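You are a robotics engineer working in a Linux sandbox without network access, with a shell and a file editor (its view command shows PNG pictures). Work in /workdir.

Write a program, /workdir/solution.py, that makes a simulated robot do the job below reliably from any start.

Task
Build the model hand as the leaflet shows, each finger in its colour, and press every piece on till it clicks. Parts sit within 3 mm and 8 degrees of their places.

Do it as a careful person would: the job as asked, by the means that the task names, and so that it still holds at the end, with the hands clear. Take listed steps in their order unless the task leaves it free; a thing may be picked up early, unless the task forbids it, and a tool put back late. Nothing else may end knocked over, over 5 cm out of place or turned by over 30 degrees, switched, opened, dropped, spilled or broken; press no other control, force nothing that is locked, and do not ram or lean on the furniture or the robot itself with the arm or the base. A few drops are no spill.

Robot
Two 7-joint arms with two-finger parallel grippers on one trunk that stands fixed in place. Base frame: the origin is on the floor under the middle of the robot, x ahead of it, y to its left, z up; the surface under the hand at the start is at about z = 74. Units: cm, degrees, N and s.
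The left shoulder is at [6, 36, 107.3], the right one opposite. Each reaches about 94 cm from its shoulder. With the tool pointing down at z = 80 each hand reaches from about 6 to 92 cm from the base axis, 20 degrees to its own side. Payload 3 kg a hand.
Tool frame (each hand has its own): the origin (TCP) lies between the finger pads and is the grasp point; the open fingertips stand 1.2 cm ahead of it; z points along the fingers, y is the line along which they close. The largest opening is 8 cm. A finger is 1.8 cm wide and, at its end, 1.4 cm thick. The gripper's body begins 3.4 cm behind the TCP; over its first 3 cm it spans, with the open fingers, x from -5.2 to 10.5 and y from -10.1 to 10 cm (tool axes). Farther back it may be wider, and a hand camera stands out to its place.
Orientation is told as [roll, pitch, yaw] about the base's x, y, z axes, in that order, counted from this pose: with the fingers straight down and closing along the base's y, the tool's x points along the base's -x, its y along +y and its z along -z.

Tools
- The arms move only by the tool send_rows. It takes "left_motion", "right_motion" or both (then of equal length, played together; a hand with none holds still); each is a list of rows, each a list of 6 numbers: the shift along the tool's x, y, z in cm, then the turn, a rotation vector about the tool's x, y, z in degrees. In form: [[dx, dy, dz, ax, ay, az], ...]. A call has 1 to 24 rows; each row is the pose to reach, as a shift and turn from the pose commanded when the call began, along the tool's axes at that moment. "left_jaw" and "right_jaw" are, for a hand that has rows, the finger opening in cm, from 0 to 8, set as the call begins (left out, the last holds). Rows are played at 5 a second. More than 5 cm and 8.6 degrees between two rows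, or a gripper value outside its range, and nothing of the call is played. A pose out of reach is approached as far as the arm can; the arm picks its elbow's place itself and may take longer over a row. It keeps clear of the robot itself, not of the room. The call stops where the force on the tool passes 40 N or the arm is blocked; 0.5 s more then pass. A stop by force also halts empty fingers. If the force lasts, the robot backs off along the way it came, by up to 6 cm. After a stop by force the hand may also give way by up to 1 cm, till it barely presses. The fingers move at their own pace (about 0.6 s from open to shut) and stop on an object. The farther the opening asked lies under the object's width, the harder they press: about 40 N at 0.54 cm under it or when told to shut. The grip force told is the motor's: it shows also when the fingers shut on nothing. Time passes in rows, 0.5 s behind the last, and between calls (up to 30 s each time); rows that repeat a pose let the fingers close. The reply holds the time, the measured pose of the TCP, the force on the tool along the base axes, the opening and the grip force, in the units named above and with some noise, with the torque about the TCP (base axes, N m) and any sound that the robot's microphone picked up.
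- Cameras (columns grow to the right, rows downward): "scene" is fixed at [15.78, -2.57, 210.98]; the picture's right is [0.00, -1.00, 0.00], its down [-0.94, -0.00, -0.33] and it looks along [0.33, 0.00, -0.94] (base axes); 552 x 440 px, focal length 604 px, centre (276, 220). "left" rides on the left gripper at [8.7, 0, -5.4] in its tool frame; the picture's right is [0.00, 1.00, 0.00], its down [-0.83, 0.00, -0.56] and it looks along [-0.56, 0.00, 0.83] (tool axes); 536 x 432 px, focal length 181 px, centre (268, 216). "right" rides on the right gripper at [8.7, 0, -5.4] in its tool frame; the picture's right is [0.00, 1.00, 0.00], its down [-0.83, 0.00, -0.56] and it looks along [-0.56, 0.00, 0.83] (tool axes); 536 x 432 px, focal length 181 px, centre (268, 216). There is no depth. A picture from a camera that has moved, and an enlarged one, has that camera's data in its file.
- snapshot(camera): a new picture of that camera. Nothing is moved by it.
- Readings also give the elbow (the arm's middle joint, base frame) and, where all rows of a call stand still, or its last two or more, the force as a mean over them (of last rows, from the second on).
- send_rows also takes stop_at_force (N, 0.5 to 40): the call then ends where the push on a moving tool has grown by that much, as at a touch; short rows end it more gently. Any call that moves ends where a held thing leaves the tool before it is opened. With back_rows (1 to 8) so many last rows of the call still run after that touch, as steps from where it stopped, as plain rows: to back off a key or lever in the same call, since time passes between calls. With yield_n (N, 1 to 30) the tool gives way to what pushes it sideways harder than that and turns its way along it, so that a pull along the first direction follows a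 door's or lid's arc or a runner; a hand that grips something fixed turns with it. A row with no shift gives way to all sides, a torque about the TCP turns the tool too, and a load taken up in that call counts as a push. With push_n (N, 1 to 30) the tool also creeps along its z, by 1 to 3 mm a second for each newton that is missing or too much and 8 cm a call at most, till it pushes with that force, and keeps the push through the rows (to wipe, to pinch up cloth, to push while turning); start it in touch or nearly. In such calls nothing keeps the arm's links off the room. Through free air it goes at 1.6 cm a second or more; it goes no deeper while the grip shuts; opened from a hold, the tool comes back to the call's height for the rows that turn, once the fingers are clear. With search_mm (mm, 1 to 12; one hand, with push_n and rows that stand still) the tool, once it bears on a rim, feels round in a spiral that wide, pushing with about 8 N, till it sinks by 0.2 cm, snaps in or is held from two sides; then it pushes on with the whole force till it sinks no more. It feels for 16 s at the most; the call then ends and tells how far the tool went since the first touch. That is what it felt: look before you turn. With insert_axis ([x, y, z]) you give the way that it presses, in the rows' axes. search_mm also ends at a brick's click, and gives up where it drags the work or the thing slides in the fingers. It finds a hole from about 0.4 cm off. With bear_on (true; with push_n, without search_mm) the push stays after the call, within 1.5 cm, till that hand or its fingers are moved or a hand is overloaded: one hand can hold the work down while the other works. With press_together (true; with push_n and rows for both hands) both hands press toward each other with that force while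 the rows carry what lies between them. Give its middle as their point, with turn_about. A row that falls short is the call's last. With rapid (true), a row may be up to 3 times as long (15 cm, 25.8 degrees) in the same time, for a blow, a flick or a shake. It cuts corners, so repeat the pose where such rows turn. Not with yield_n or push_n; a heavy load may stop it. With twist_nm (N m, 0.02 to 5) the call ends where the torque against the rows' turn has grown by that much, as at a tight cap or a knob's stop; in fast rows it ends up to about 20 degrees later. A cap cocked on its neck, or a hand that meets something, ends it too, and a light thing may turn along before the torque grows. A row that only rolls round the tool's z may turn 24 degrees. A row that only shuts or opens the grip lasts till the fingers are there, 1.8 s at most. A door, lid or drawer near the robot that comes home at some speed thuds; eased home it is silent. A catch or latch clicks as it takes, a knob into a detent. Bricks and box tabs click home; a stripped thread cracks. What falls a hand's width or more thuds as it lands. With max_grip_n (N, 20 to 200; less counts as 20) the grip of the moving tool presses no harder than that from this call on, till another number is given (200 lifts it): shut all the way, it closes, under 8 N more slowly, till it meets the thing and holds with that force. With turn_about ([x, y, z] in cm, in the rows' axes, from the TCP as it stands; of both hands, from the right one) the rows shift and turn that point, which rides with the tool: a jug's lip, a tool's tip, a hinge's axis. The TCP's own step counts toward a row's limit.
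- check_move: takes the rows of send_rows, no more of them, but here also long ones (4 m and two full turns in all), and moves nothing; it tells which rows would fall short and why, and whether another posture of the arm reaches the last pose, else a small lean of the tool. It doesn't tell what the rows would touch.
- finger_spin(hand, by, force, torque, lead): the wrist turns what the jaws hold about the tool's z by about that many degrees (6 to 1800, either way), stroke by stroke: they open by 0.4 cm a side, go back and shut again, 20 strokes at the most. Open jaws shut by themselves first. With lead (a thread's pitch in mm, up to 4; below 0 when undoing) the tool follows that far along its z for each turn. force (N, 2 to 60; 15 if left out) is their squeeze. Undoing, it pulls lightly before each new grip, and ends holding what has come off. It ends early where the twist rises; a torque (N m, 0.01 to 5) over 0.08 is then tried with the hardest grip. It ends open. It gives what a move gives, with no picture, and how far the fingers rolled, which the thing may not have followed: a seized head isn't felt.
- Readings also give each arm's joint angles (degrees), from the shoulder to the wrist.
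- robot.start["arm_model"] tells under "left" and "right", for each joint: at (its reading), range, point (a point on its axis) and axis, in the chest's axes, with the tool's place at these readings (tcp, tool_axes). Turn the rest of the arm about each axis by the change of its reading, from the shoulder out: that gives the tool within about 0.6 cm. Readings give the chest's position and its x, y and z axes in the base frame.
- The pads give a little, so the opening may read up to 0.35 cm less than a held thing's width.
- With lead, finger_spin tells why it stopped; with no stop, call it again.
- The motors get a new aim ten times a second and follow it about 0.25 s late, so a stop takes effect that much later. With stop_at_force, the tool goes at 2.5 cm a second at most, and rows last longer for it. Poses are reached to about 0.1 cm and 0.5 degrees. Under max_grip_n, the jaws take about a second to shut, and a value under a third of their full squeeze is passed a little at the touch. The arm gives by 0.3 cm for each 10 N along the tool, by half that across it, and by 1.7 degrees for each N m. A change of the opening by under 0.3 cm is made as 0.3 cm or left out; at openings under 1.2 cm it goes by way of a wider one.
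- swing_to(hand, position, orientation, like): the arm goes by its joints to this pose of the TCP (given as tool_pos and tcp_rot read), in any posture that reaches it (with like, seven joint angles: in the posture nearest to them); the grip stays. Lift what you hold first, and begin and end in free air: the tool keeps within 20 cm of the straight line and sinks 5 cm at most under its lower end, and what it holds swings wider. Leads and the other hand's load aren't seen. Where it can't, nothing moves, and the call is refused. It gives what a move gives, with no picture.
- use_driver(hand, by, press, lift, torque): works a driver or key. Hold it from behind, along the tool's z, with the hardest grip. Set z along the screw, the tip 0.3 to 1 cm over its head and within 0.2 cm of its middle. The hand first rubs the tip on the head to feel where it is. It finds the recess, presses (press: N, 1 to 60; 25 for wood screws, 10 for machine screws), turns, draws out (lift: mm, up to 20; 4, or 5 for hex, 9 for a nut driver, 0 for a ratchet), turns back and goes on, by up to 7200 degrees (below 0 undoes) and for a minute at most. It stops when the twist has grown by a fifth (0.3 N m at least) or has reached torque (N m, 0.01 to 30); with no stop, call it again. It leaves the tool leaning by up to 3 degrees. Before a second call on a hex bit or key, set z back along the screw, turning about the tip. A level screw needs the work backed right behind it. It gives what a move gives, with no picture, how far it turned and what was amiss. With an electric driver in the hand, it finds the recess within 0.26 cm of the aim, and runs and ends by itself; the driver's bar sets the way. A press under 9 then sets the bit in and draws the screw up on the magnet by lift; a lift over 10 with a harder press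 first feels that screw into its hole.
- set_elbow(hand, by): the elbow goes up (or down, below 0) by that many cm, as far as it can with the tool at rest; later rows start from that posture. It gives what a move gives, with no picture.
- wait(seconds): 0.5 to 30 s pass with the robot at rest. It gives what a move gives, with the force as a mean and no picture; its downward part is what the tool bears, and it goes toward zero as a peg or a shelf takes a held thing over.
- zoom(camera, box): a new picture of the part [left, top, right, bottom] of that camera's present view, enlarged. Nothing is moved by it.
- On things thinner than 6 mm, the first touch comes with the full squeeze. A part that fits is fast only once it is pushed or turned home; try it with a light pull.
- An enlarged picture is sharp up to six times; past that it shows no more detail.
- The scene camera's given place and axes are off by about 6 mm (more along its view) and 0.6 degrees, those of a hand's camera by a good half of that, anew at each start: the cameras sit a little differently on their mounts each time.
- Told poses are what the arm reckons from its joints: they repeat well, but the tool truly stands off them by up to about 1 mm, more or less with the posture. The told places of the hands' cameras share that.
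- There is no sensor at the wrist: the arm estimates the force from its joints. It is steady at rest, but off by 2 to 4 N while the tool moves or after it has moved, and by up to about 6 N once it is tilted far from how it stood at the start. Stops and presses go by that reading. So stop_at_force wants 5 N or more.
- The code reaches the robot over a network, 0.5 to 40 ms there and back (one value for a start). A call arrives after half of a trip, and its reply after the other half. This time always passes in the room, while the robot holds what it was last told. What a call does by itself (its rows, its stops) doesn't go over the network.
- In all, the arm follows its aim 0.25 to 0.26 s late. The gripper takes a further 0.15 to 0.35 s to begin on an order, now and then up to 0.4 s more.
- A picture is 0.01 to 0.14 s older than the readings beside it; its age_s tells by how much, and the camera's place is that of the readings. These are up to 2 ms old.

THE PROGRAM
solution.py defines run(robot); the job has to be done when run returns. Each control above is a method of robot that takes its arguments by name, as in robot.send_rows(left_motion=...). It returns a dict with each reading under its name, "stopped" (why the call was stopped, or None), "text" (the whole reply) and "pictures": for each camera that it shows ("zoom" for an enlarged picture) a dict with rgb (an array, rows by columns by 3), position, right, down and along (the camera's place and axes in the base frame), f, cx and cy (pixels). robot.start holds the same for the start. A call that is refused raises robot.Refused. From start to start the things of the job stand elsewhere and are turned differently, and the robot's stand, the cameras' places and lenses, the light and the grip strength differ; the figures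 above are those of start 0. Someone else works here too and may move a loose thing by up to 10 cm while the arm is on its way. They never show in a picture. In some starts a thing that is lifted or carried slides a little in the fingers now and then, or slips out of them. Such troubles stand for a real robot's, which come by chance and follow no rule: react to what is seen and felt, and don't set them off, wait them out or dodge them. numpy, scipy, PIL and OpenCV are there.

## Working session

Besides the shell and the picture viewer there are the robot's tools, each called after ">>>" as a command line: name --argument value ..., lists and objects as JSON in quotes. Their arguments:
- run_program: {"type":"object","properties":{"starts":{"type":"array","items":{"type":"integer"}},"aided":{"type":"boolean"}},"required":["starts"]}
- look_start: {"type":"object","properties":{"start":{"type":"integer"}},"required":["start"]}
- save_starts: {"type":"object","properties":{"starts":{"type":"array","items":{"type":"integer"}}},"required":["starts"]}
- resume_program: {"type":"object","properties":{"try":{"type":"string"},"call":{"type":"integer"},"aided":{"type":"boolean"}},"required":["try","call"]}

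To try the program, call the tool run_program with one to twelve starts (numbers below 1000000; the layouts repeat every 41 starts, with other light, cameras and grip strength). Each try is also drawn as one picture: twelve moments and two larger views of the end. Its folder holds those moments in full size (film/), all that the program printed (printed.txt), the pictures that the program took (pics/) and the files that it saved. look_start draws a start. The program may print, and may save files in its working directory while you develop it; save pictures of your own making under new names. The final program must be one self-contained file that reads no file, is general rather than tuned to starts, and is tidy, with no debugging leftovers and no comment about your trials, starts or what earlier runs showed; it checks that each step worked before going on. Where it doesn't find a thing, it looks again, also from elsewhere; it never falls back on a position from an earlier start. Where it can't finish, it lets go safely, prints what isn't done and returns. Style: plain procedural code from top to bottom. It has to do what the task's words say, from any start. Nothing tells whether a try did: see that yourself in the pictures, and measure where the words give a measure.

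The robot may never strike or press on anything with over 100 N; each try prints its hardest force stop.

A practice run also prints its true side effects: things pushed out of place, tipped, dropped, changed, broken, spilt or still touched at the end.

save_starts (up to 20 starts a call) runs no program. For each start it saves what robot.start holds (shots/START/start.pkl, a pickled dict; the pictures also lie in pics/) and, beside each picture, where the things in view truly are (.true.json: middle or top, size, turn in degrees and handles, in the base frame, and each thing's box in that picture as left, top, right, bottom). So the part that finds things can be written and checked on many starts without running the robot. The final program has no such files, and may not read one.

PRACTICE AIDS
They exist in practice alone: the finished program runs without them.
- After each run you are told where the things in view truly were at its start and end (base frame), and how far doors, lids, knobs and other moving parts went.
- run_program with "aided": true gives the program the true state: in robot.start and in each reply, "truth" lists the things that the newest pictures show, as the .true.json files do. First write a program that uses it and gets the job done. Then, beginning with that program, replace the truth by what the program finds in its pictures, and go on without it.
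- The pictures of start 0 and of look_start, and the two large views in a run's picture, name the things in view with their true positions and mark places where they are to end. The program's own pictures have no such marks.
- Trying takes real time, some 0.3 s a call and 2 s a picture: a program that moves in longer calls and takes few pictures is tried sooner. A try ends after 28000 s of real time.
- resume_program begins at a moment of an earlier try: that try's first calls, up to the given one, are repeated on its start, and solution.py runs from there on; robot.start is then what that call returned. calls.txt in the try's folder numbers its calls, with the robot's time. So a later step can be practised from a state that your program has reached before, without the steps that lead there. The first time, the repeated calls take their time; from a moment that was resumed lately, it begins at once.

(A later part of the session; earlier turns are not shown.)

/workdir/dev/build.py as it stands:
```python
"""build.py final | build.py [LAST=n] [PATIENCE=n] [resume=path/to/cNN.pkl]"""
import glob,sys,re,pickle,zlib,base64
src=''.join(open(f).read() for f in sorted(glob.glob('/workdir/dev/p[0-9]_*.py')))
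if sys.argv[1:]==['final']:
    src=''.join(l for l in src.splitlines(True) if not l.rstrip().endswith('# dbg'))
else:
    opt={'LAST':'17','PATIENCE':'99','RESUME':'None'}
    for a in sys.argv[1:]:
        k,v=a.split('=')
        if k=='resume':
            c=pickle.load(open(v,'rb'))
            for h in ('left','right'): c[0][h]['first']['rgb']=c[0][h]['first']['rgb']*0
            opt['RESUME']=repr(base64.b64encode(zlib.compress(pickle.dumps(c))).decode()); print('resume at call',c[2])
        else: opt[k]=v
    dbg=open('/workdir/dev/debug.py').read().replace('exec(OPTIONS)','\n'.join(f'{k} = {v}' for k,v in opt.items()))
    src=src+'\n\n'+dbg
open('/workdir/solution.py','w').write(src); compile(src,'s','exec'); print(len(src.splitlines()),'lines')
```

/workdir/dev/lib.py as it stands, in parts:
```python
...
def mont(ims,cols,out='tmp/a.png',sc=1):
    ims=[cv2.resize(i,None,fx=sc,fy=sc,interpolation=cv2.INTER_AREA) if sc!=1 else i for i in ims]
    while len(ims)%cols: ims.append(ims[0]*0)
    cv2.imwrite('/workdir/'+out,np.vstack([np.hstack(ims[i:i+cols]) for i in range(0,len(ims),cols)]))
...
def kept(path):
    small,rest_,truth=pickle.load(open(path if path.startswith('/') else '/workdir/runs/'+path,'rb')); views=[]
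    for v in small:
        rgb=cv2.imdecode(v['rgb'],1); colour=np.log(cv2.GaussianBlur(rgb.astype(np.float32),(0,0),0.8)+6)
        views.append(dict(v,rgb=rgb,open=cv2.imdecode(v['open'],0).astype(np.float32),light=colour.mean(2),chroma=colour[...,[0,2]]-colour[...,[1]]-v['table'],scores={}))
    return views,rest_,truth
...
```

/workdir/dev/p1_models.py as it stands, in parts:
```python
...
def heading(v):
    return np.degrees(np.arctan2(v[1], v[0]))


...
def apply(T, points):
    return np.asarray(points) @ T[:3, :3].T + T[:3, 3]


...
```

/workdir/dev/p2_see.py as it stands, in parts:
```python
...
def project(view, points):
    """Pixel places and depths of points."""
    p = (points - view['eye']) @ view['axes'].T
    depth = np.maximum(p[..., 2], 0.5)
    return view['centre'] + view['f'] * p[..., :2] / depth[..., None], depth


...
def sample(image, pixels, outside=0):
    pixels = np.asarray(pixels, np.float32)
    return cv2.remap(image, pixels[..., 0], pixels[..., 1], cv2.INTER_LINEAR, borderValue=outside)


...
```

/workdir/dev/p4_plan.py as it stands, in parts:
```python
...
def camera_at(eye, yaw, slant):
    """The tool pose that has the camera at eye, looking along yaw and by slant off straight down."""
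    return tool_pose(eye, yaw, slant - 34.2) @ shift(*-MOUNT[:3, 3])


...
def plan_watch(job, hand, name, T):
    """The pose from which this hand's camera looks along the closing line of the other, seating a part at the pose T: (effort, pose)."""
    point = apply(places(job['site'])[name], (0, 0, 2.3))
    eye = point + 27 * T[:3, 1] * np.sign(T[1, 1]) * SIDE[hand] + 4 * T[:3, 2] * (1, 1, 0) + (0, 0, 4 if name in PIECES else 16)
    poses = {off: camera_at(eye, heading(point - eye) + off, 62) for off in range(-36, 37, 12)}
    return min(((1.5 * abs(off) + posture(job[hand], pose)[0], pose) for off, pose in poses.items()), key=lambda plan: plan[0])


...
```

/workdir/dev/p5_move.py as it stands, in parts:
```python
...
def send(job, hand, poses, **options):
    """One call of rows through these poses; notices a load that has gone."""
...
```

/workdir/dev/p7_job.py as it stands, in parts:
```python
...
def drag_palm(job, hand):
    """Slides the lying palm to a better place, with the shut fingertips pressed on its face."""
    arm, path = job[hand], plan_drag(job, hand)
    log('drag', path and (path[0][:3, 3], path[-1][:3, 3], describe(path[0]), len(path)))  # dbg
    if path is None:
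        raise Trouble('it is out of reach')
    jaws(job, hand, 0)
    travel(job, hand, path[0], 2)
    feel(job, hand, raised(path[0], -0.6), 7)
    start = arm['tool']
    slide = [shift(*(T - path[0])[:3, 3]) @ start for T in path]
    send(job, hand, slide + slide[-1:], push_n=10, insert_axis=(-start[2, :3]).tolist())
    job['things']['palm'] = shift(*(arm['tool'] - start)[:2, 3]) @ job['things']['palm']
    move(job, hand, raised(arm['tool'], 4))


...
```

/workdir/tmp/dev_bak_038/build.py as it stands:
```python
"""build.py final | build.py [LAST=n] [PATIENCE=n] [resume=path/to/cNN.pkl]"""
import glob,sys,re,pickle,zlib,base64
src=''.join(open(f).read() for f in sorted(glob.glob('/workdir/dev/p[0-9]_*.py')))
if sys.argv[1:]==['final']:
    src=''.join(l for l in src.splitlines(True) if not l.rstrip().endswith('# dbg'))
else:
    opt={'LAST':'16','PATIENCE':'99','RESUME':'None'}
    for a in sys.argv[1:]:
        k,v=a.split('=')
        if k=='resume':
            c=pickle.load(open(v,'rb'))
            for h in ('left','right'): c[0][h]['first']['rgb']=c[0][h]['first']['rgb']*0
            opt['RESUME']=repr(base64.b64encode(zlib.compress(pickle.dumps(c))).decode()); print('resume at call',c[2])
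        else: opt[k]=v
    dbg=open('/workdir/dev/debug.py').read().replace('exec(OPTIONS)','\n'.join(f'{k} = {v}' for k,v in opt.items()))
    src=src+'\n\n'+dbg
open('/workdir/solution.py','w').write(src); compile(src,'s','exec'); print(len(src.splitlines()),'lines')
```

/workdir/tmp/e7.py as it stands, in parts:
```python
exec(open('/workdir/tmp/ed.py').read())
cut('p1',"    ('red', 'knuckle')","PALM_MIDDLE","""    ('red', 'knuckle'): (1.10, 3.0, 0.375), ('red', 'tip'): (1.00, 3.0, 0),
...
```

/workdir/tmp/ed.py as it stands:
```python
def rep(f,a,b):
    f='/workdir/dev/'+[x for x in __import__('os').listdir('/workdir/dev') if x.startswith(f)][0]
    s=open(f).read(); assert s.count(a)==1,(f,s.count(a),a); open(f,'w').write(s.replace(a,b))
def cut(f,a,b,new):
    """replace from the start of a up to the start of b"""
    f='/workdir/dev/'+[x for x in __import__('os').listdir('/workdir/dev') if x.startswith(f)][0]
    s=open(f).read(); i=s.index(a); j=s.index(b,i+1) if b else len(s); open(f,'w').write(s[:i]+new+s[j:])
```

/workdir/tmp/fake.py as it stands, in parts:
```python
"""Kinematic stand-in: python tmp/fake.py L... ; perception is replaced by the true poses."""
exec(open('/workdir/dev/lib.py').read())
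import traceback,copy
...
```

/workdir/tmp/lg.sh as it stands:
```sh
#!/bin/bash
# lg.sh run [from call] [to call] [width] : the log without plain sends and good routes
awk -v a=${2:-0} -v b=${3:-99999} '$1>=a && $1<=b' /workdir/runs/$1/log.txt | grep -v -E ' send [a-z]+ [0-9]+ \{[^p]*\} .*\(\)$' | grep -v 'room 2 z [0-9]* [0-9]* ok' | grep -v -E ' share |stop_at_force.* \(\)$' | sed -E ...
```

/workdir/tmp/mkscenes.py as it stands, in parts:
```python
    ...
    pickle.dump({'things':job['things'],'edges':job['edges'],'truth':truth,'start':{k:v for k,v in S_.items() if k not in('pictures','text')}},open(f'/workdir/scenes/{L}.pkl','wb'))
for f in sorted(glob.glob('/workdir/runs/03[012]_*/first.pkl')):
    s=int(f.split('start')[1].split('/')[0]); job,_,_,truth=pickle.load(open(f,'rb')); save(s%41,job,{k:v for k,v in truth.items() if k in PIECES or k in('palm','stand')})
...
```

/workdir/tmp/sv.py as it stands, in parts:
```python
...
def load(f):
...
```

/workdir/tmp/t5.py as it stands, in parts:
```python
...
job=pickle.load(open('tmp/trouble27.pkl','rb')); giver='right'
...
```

```bash
cd /workdir; python - <<'E'
exec(open('/workdir/tmp/ed.py').read())
rep('p4',"camera_at(eye, heading(point - eye) + off, 62) for off","camera_at(eye, heading(point - eye) + off, 62 if abs(off) <= 12 else 76) for off")
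rep('p7',"for T in path]\n    send(","for T in path[:23]]\n    send(")
rep('p7',"> 0.19]","> 0.2]")
E
bash tmp/lg.sh 041_start133 186 235 210 | grep -v 'swung\|route'; echo; bash tmp/lg.sh 041_start133 600 725 210 | grep -v 'swung\|route'
```

```text
186 t279 r400 inspected (red tip) 1.00 [1.31 21.64] ((rt [73.47 3.24 74.97] -29 90 err [0.07 0.04 0.07] -29.00 90))
186 t279 r402 plan (red tip) 31.26 (right (61 20) 3.40)
194 t289 r409 inspected (red tip) 1.00 [0.12 5.94] ((rt [73.38 3.16 74.97] -29 90 err [-0.02 -0.04 0.07] -29.00 90))
194 t289 r410 plan (red tip) 31.31 (right (61 20) 3.40)
201 t296 r415 send right 1 {stop_at_force:12} [73.05 2.55 77.09] off [1.5 0.21] 3.35 [16 59 16 80 -3 26 -36] ( touch1
201 t296 r415 picked (red tip) 1.50 3.35 2.00
202 t297 r415 TROUBLE (red tip) the fingers met something on the way down
202 t297 r415 pick:1507 < fetch:1557 < add_part:1753 < do_step:1812
227 t315 r457 surveyed {near:27.00 left:63.25 right:-57.00} ((leaflet [87. 13.5 77.8] 0 0) (long board [68.54 23.56 77.8 ] 90 0) (short board [66.7 -23.46 77.8 ] 90 0) (rack [81.76 -19.99 77.8 ] 90 0) (rt [73.5
227 t315 r459 plan (red tip) 307.45 (left (46 0) 3.83)
235 t335 r473 inspected (red tip) 1.00 [0.2 1.85] ((rt [73.31 3.16 74.97] -30 90 err [-0.09 -0.04 0.07] -29.00 90))
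235 t335 r474 plan (red tip) 307.09 (left (150 -35) 4.40)

603 t854 r1103 inspected (orange tip) 1.00 [0.21 3.64] ((ot [50.93 13.5 74.8 ] 9 90 err [-0.07 -0. 0. ] 9.00 92))
603 t854 r1104 plan (orange tip) 215.10 (right (99 -35) 3.06)
606 t863 r1111 swing right 0.02 (5 3 ([21 -10 -16 130 -3 60 -102] [5 -10 0 130 0 60 -105] [5 -10 0 130 0 60 -32] [54 41 3 80 -25 87 -34]))
615 t876 r1120 inspected (orange tip) 1.00 [0.09 2.02] ((ot [51.01 13.51 74.8 ] 9 90 err [0.01 0.01 0. ] 9.00 92))
615 t876 r1120 plan (orange tip) 215.04 (right (99 -35) 3.06)
621 t882 r1124 picked (orange tip) 0.05 1.55 1.66
622 t883 r1125 seat (orange tip) inf False
622 t883 r1127 aside (orange tip) 71.17 ([50.88 -16.87 75.67] (-47 -35))
622 t883 r1130 swing right 1.06 (2 11 ([52 56 3 69 -27 83 -35] [5 -10 0 130 0 60 -34] [5 -10 0 130 0 60 30] [12 -10 -7 130 -1 60 31]))
627 t897 r1142 TROUBLE (orange tip) it slipped out of the fingers
627 t897 r1142 send:1103 < follow:1111 < travel:1234 < put_down:1574 < set_aside:1595 < add_part:1758 < do_step:1812
653 t920 r1180 surveyed {near:27.00 left:63.25 right:-57.00} ((leaflet [87. 13.5 77.8] 0 0) (long board [68.52 23.49 77.8 ] 90 0) (short board [66.73 -23.38 77.8 ] 90 0) (rack [81.76 -19.79 77.8 ] 90 0) (yt [44
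653 t920 r1182 plan (orange tip) 52.75 (right (-75 20) 3.06)
660 t936 r1192 neighbour short board 0.17 (0.18 0.24)
660 t936 r1192 inspected (orange tip) 1.00 [0.17 3.75] ((ot [58.51 -34.7 74.8 ] 195 90 err [0.01 0.1 0. ] 16.00 90))
660 t936 r1193 plan (orange tip) 52.78 (right (-75 20) 3.05)
666 t942 r1198 picked (orange tip) 0.06 1.58 1.65
667 t943 r1199 seat (orange tip) 46.02 (-180 -70)
667 t943 r1200 swing right 1.50 (7 31 ([53 15 -47 134 18 37 64] [5 10 0 135 0 35 76] [5 10 0 135 0 35 -40] [47 13 -41 135 15 36 -51]))
672 t959 r1216 TROUBLE (orange tip) it slipped out of the fingers
672 t959 r1216 send:1103 < follow:1111 < travel:1234 < line_up:1651 < press_on:1708 < add_part:1756 < do_step:1812
697 t979 r1251 surveyed {near:27.00 left:63.25 right:-57.00} ((leaflet [87. 13.5 77.8] 0 0) (long board [68.52 23.53 77.8 ] 90 0) (short board [66.73 -23.42 77.8 ] 90 0) (rack [81.61 -19.92 77.8 ] 90 0) (yt [44
697 t979 r1251 plan (orange tip) 7.09 (right (54 -45) 3.06)
702 t992 r1263 swing right 1.50 (10 13 ([68 22 -62 133 31 40 -76] [5 10 0 135 0 35 -54] [5 10 0 135 0 35 -20] [6 10 -1 135 0 35 -20]))
708 t1004 r1274 inspected (orange tip) 1.00 [1.39 85.27] ((ot [40.79 -42.33 75.2 ] -47 0 err [-0.01 0.07 0. ] 120.00 0))
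708 t1004 r1275 plan (orange tip) 9.79 (right (-2 -45) 3.06)
714 t1013 r1282 picked (orange tip) 0.04 1.58 1.66
715 t1014 r1284 seat (orange tip) 44.23 (1 -45)
719 t1018 r1293 sight 0.53 [-0.01 0.1 -0.08] [0. -0.02 -0. ] ((stand [48.15 0.11 77.72] 1 0 err [0.15 0.11 -0.08] 0.00 0))
723 t1022 r1300 sight 0.79 [-0.17 -0. -0. ] [-0.01 -0. -0. ] ((stand [47.98 0.1 77.8 ] 1 0 err [-0.02 0.1 0. ] 0.00 0))
723 t1022 r1300 grip (orange tip) 0.38 16 [0.04 -0. -0.06] [-0. 0.31 0. ] ((ot [44.7 -0.03 97.84] 2 0 err [-0. 0.07 -0.06] 123.00 1))
725 t1026 r1314 send right 9 {stop_at_force:12} [44.75 0.13 95.97] off [0.55 0.49] 1.58 [23 28 13 99 18 93 30] (heard: snap touch9
725 t1026 r1314 lowered 0 0 [0.04 0.08 -0.01]
```

```bash
cd /workdir; awk '$1>=194 && $1<=203' runs/041_start133/log.txt | sed -E 's/ +/ /g' | cut -c1-330;  grep -A3 '^227 .*surveyed' runs/041_start133/log.txt | head -1 | sed -E 's/ +/ /g; s/\) \(/\n/g' | head -24; ls runs/041_start133/pics | sed -n 30,50p | tr '\n' ' '
```

```text
194 t289 r409 share (0.98)
194 t289 r409 inspected (red tip) 1.00 [0.12 5.94] ((rt [73.38 3.16 74.97] -29 90 err [-0.02 -0.04 0.07] -29.00 90))
194 t289 r410 plan (red tip) 31.31 (right (61 20) 3.40)
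195 t291 r411 send right 1 {right_jaw:3.40} [73.93 2.35 81.64] off [0.01 0. ] 3.35 [ 15 55 17 81 -3 30 -35] ()
195 t291 r411 route right roll 0 room 2 z 81 3 ok
197 t292 r412 send right 2 {} [73.06 2.51 80.51] off [0.09 0.1 ] 3.35 [ 16 55 16 83 -3 28 -35] ()
198 t292 r413 send right 2 {} [73.09 2.55 78.14] off [0.08 0.39] 3.35 [ 16 58 16 81 -3 26 -35] ()
199 t293 r413 send right 2 {} [72.98 2.55 78.03] off [0.08 0.1 ] 3.35 [ 16 58 16 81 -3 26 -35] ()
200 t294 r414 send right 2 {} [73.08 2.53 78.13] off [0.06 0.1 ] 3.35 [ 16 58 16 81 -3 26 -35] ()
201 t296 r415 send right 1 {stop_at_force:12} [73.05 2.55 77.09] off [1.5 0.21] 3.35 [ 16 59 16 80 -3 26 -36] (stopped in row 1 (right hand): the force on the tool changed by as much as was asked; the commanded pose now lies on the row's line, as far along as the tool got)
201 t296 r415 picked (red tip) 1.50 3.35 2.00
202 t297 r415 send right 3 {} [72.99 2.55 82.05] off [0.07 0.14] 3.35 [ 15 53 17 83 -3 28 -35] ()
202 t297 r415 TROUBLE (red tip) the fingers met something on the way down
202 t297 r415 pick:1507 < fetch:1557 < add_part:1753 < do_step:1812
202 t297 r415 route right roll 49 room 2 z 84 2 ok
227 t315 r457 surveyed {near:27.00 left:63.25 right:-57.00} ((leaflet [87. 13.5 77.8] 0 0
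long board [68.54 23.56 77.8 ] 90 0
short board [ 66.7 -23.46 77.8 ] 90 0
rack [ 81.76 -19.99 77.8 ] 90 0
rt [73.54 3.16 74.97] -29 90 err [ 0.14 -0.04 0.07] -29.00 90
ok [81.67 23. 74.95] 76 90 err [0.07 0. 0.05] 76.00 90
ot [51.13 13.45 74.8 ] 9 90 err [ 0.13 -0.05 0. ] 9.00 92
om [ 59.08 -21.02 74.87] 264 90 err [ 0.18 -0.02 -0.03] -96.00 89
ym [58.2 13.55 74.87] 83 90 err [ 0.1 0.05 -0.03] 82.00 89
yk [ 91.23 -12.3 74.95] -69 90 err [0.33 0.1 0.05] -69.00 90
yt [ 44.42 -26.84 74.81] -48 90 err [ 0.12 -0.04 0.01] -50.00 92
gt [65.88 32.18 75.71] 58 90 err [ 0.08 -0.02 0.01] 58.00 92
gm [67.08 39.97 74.87] 225 90 err [-0.02 0.07 -0.03] -135.00 89
gk [ 62.89 -11.46 74.95] 65 90 err [ 0.99 -0.36 0.05] -115.00 90
bm [70.08 3.78 74.82] 78 90 err [ 0.08 -0.02 -0.08] -108.00 88
bk [73.5 -4.59 74.9 ] 148 90 err [0.1 0.01 0. ] 147.00 89
bt [61.08 39.88 74.76] -24 90 err [-0.02 -0.02 0.06] -25.00 93
stand [48.24 0.06 77.8 ] 0 0 err [0.24 0.06 0. ] 0.00 0
palm [46.54 0.05 84.95] 0 0 err [ 0.24 0.05 -0.05] 0.00 0
rk [41.44 0.01 85.75] -71 0 err [ 0.24 0.01 -0.05] 92.00 2))
028_zoom.png 035_zoom.json 035_zoom.png 038_zoom.json 038_zoom.png 066_zoom.json 066_zoom.png 069_zoom.json 069_zoom.png 084_zoom.json 084_zoom.png 087_zoom.json 087_zoom.png 116_zoom.json 116_zoom.png 122_zoom.json 122_zoom.png 144_zoom.json 144_zoom.png 147_zoom.json 147_zoom.png 
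```

```bash
cd /workdir; f(){ bash tmp/lg.sh $1 $2 $3 200 | grep -v 'swung\|route\| < ' | sed -E 's/surveyed.*\((stand[^)]*)\).*/surveyed \1/'; echo; }; f 041_start130 30 75; f 041_start156 58 100; grep '^9[0-9] .*surveyed' runs/041_start156/log.txt | grep -o '(palm[^)]*)'; f 041_start156 318 345; f 041_start154 118 198 | grep -v inspected;  f 041_start154 336 352
```

```text
32 t56 r120 s (0.57 0.32)
32 t56 r120 inspected stand 0.78 [0.17 0.11] ((stand [70.57 -13.18 77.8 ] -1 0 err [0.07 0.02 0. ] -1.00 0))
32 t56 r120 plan stand 1.77 (right (-1 0) 5.04)
38 t63 r125 picked stand 0.09 0.00 3.64
40 t65 r126 TROUBLE stand the fingers shut without it
66 t85 r162 s (0.30 0.57)
66 t85 r165 palm (0.08 0.58)
66 t85 r174 surveyed {near:21.75 left:58.50 right:-62.25} ((leaflet [81.5 10. 77.8] 0 0) (long board [63.34 18.63 77.8 ] 90 0) (short board [63.91 -29. 77.8 ] 86 0) (stand [62.24 -10.62 77.8 ] 0 0 err
66 t85 r175 site 36.69 [39. 0.]
66 t85 r195 plan stand 2.08 (right (0 0) 5.04)
73 t118 r210 s (0.67 0.32)
73 t118 r210 inspected stand 0.79 [0.19 0.26] ((stand [62.41 -10.7 77.8 ] 0 0 err [0.11 0. -0. ] 0.00 0))
73 t118 r210 plan stand 2.22 (right (0 0) 5.04)

58 t97 r216 inspected palm 0.88 [0.26 0.35] ((palm [79.55 -34.79 75.2 ] 96 90 err [-0.05 0.11 0. ] 96.00 90))
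58 t97 r216 plan palm 217.14 (right (121 20) 3.79)
66 t110 r225 picked palm 0.12 0.00 2.39
68 t113 r226 TROUBLE palm the fingers shut without it
93 t131 r258 s (0.54 0.12)
93 t131 r259 palm (0.87 0.00)
93 t131 r269 surveyed {near:27.00 left:63.25 right:-56.75} ((leaflet [86.5 12. 77.8] 0 0) (long board [71.93 27.42 77.8 ] 79 0) (short board [63.95 -24.96 77.8 ] 88 0) (rack [81.63 -20. 77.8 ] 90 0) (
93 t131 r270 plan palm 278.43 (right (121 -20) 3.09)
99 t145 r280 inspected palm 0.87 [0.2 0.18] ((palm [86.48 -31.73 75.2 ] 96 90 err [-0.12 0.07 -0. ] 96.00 90))
99 t145 r280 plan palm 278.45 (right (121 -20) 3.09)

(palm [ 86.65 -31.66  75.2 ] 96 90 err [0.05 0.14 0.  ] 96.00 90)
321 t456 r621 sight 0.72 [0.08 0.03 0.01] [0. -0. -0.] ((stand [40.07 -0.03 77.81] 0 0 err [0.07 0.07 0.01] 0.00 0))
321 t456 r622 grip (yellow knuckle) 0.65 16 [-0.53 0. -0.61] [0.03 -0.11 -0. ] ((yk [39.08 -0.18 94.2 ] 240 0 err [0.08 -0.08 -0.1 ] -114.00 1))
327 t460 r628 sight 0.73 [0.01 0.04 0.01] [-0. -0. -0.] ((stand [40.07 -0.04 77.81] 0 0 err [0.07 0.06 0.01] 0.00 0))
327 t460 r628 grip (yellow knuckle) 0.78 1 [-0.05 0. 0.01] [-0. -0.14 0. ] ((yk [38.87 -0.03 93.49] -76 0 err [0.07 -0.03 -0.11] -108.00 1))
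329 t464 r633 send right 9 {stop_at_force:12} [39.38 -0.19 90.27] off [1.2 0.24] 1.81 [55 30 -24 110 44 94 -158] ( touch7
329 t464 r633 lowered 0 0 [-0.02 -0.02 0.65]
330 t466 r636 send right 8 {push_n:22 insert_axis:(0.82 -0.00 0.58)} [39.38 -0.19 90.21] off [0.06 0.32] 1.81 [55 30 -24 110 44 94 -158] ()
331 t468 r641 send right 8 {push_n:30 insert_axis:(0.82 -0.00 0.58)} [39.39 -0.19 90.2 ] off [0.01 0.2 ] 1.81 [55 30 -24 110 44 94 -158] ()
331 t468 r641 pressed (yellow knuckle) (168 55) [-0.01 -0.02 0.58] False
332 t469 r642 seat (yellow knuckle) 548.91 (168 55)
334 t471 r653 aside (yellow knuckle) 72.89 ([59.84 -6.83 75.6 ] (-83 -35))
341 t492 r682 send right 1 {stop_at_force:8} [59.82 -6.79 75.61] off [0.08 0.36] 1.81 [58 50 -38 109 89 58 44] ( touch1
343 t494 r685 plan (yellow knuckle) 49.39 (right (-83 -45) 3.28)

119 t205 r344 plan (red knuckle) 71.44 (left (-19 20) 3.60)
127 t214 r350 picked (red knuckle) 0.10 1.98 2.20
129 t216 r352 seat (red knuckle) 48.98 (-156 -70)
131 t218 r355 send left 7 {} [69.38 26.88 98.55] off [0.09 0.11] 0.00 [29 15 -21 120 18 28 -24] (heard: thud stopped in row 7 (left hand): the held thing left the tool
131 t218 r355 TROUBLE (red knuckle) it slipped out of the fingers
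154 t235 r400 surveyed {near:22.00 left:63.00 right:-57.00} ((leaflet [81.5 11.5 77.8] 0 0) (long board [63.46 23.53 77.8 ] 90 0) (short board [56.78 -18.36 77.8 ] 110 0) (rack [81.29 -17.47 77.8 ] 71
154 t235 r401 plan (red knuckle) 245.64 (left (81 -45) 3.60)
163 t258 r420 plan (red knuckle) 245.62 (left (81 -45) 3.60)
171 t267 r425 picked (red knuckle) 0.07 1.98 2.20
172 t268 r426 seat (red knuckle) inf False
172 t268 r430 aside (red knuckle) 63.68 ([48.98 23.37 75.66] (-87 -45))
180 t286 r449 plan (red knuckle) 49.12 (left (-87 20) 3.60)
187 t292 r457 plan (red knuckle) 44.22 (left (-88 20) 3.60)
193 t298 r462 picked (red knuckle) 0.09 1.98 2.20
194 t299 r463 seat (red knuckle) 49.24 (-156 -70)
197 t303 r467 send left 21 {} [44.69 16.96 89.27] off [23.45 82.21] 0.00 [20 -2 5 162 -4 1 -75] (heard: thud stopped in row 6 (left hand): the held thing left the tool
197 t303 r467 TROUBLE (red knuckle) it slipped out of the fingers

338 t504 r708 inspected (yellow knuckle) 1.00 [0.04 5.89] ((yk [78.55 0.14 74.95] 177 90 err [0.05 -0.06 0.05] 177.00 90))
338 t504 r716 plan (yellow knuckle) 645.54 (right (147 -35) 6.20)
345 t518 r725 picked (yellow knuckle) 0.10 4.12 4.80
347 t520 r728 seat (yellow knuckle) inf False
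347 t520 r731 aside (yellow knuckle) 57.70 ([60.91 -34.97 75.83] (-19 0))
350 t525 r736 send right 24 {} [62.92 -10.9 83.32] off [20.05 121.07] 0.00 [55 34 -30 119 -34 20 -62] (stopped in row 4 (right hand): the held thing left the tool
350 t525 r736 TROUBLE (yellow knuckle) it slipped out of the fingers
```

View /workdir/runs/041_start154/film.png

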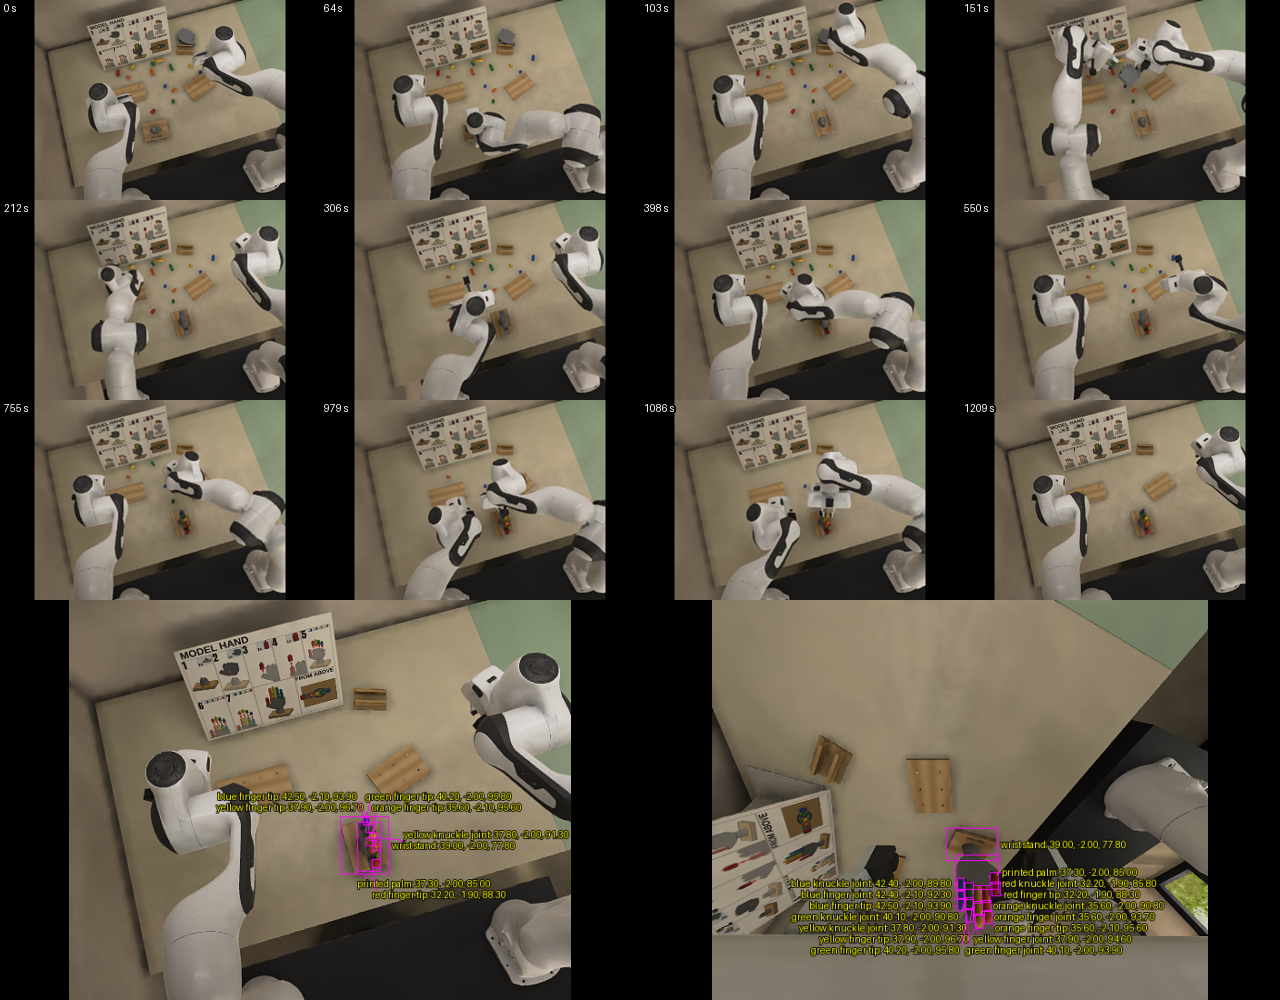

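```bash
cd /workdir; cat > tmp/e.py <<'E'
exec(open('/workdir/dev/lib.py').read())
ims=[]
fs=sorted(glob.glob('/workdir/runs/0[34]*/k0[0-9][0-9]_survey.pkl')); seen=set()
for f in fs:
    L=int(f.split('start')[1].split('/')[0])%41
    if L in seen or not os.path.exists(os.path.dirname(f)+'/first.pkl'): continue
    seen.add(L)
    views,_,_=kept(f); job=pickle.load(open(os.path.dirname(f)+'/first.pkl','rb'))[0]; T=job['things']['leaflet']
    y,h=np.meshgrid(np.linspace(1,-21,176),np.linspace(14,1,104))
    P=apply(T,np.dstack([0.53*h*0.883,y,h*0.883]))
    best=None
    for v in views:
        px,d=project(v,P); ok=sample(v['open'],px).mean(); sc=ok**6*v['f']/d.mean()
        if best is None or sc>best[0]: best=sc,v,px
    im=np.ascontiguousarray(sample(np.ascontiguousarray(best[1]['rgb'][:,:,::-1]),best[2])); cv2.putText(im,str(L),(2,14),0,0.5,(255,0,255),1); ims.append((L,im))
print(sorted(seen),len(seen)); mont([i for _,i in sorted(ims,key=lambda x:x[0])],7)
E
python tmp/e.py
```

```text
[0, 4, 6, 7, 9, 10, 11, 13, 14, 15, 16, 17, 18, 19, 20, 21, 22, 23, 24, 25, 26, 27, 28, 29, 30, 31, 32, 33, 34, 35, 36, 37, 38, 39, 40] 35
```

View /workdir/tmp/a.png

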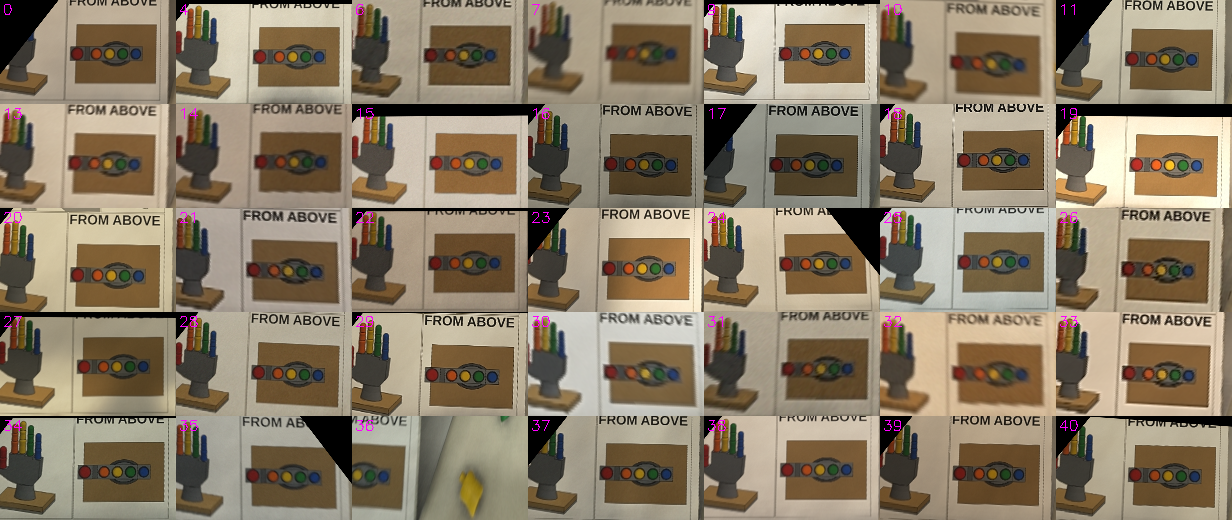

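```bash
cd /workdir; for r in runs/028_start36 runs/036_start118 runs/037_start159; do grep -m1 surveyed $r/log.txt | grep -o '(leaflet[^)]*)'; done; python dev/build.py PATIENCE=14
```

```text
(leaflet [71.  10.5 77.8] 0 0)
(leaflet [71.5 -1.5 77.8] 2 0)
(leaflet [71.5 12.  77.8] 0 0)
1932 lines
```

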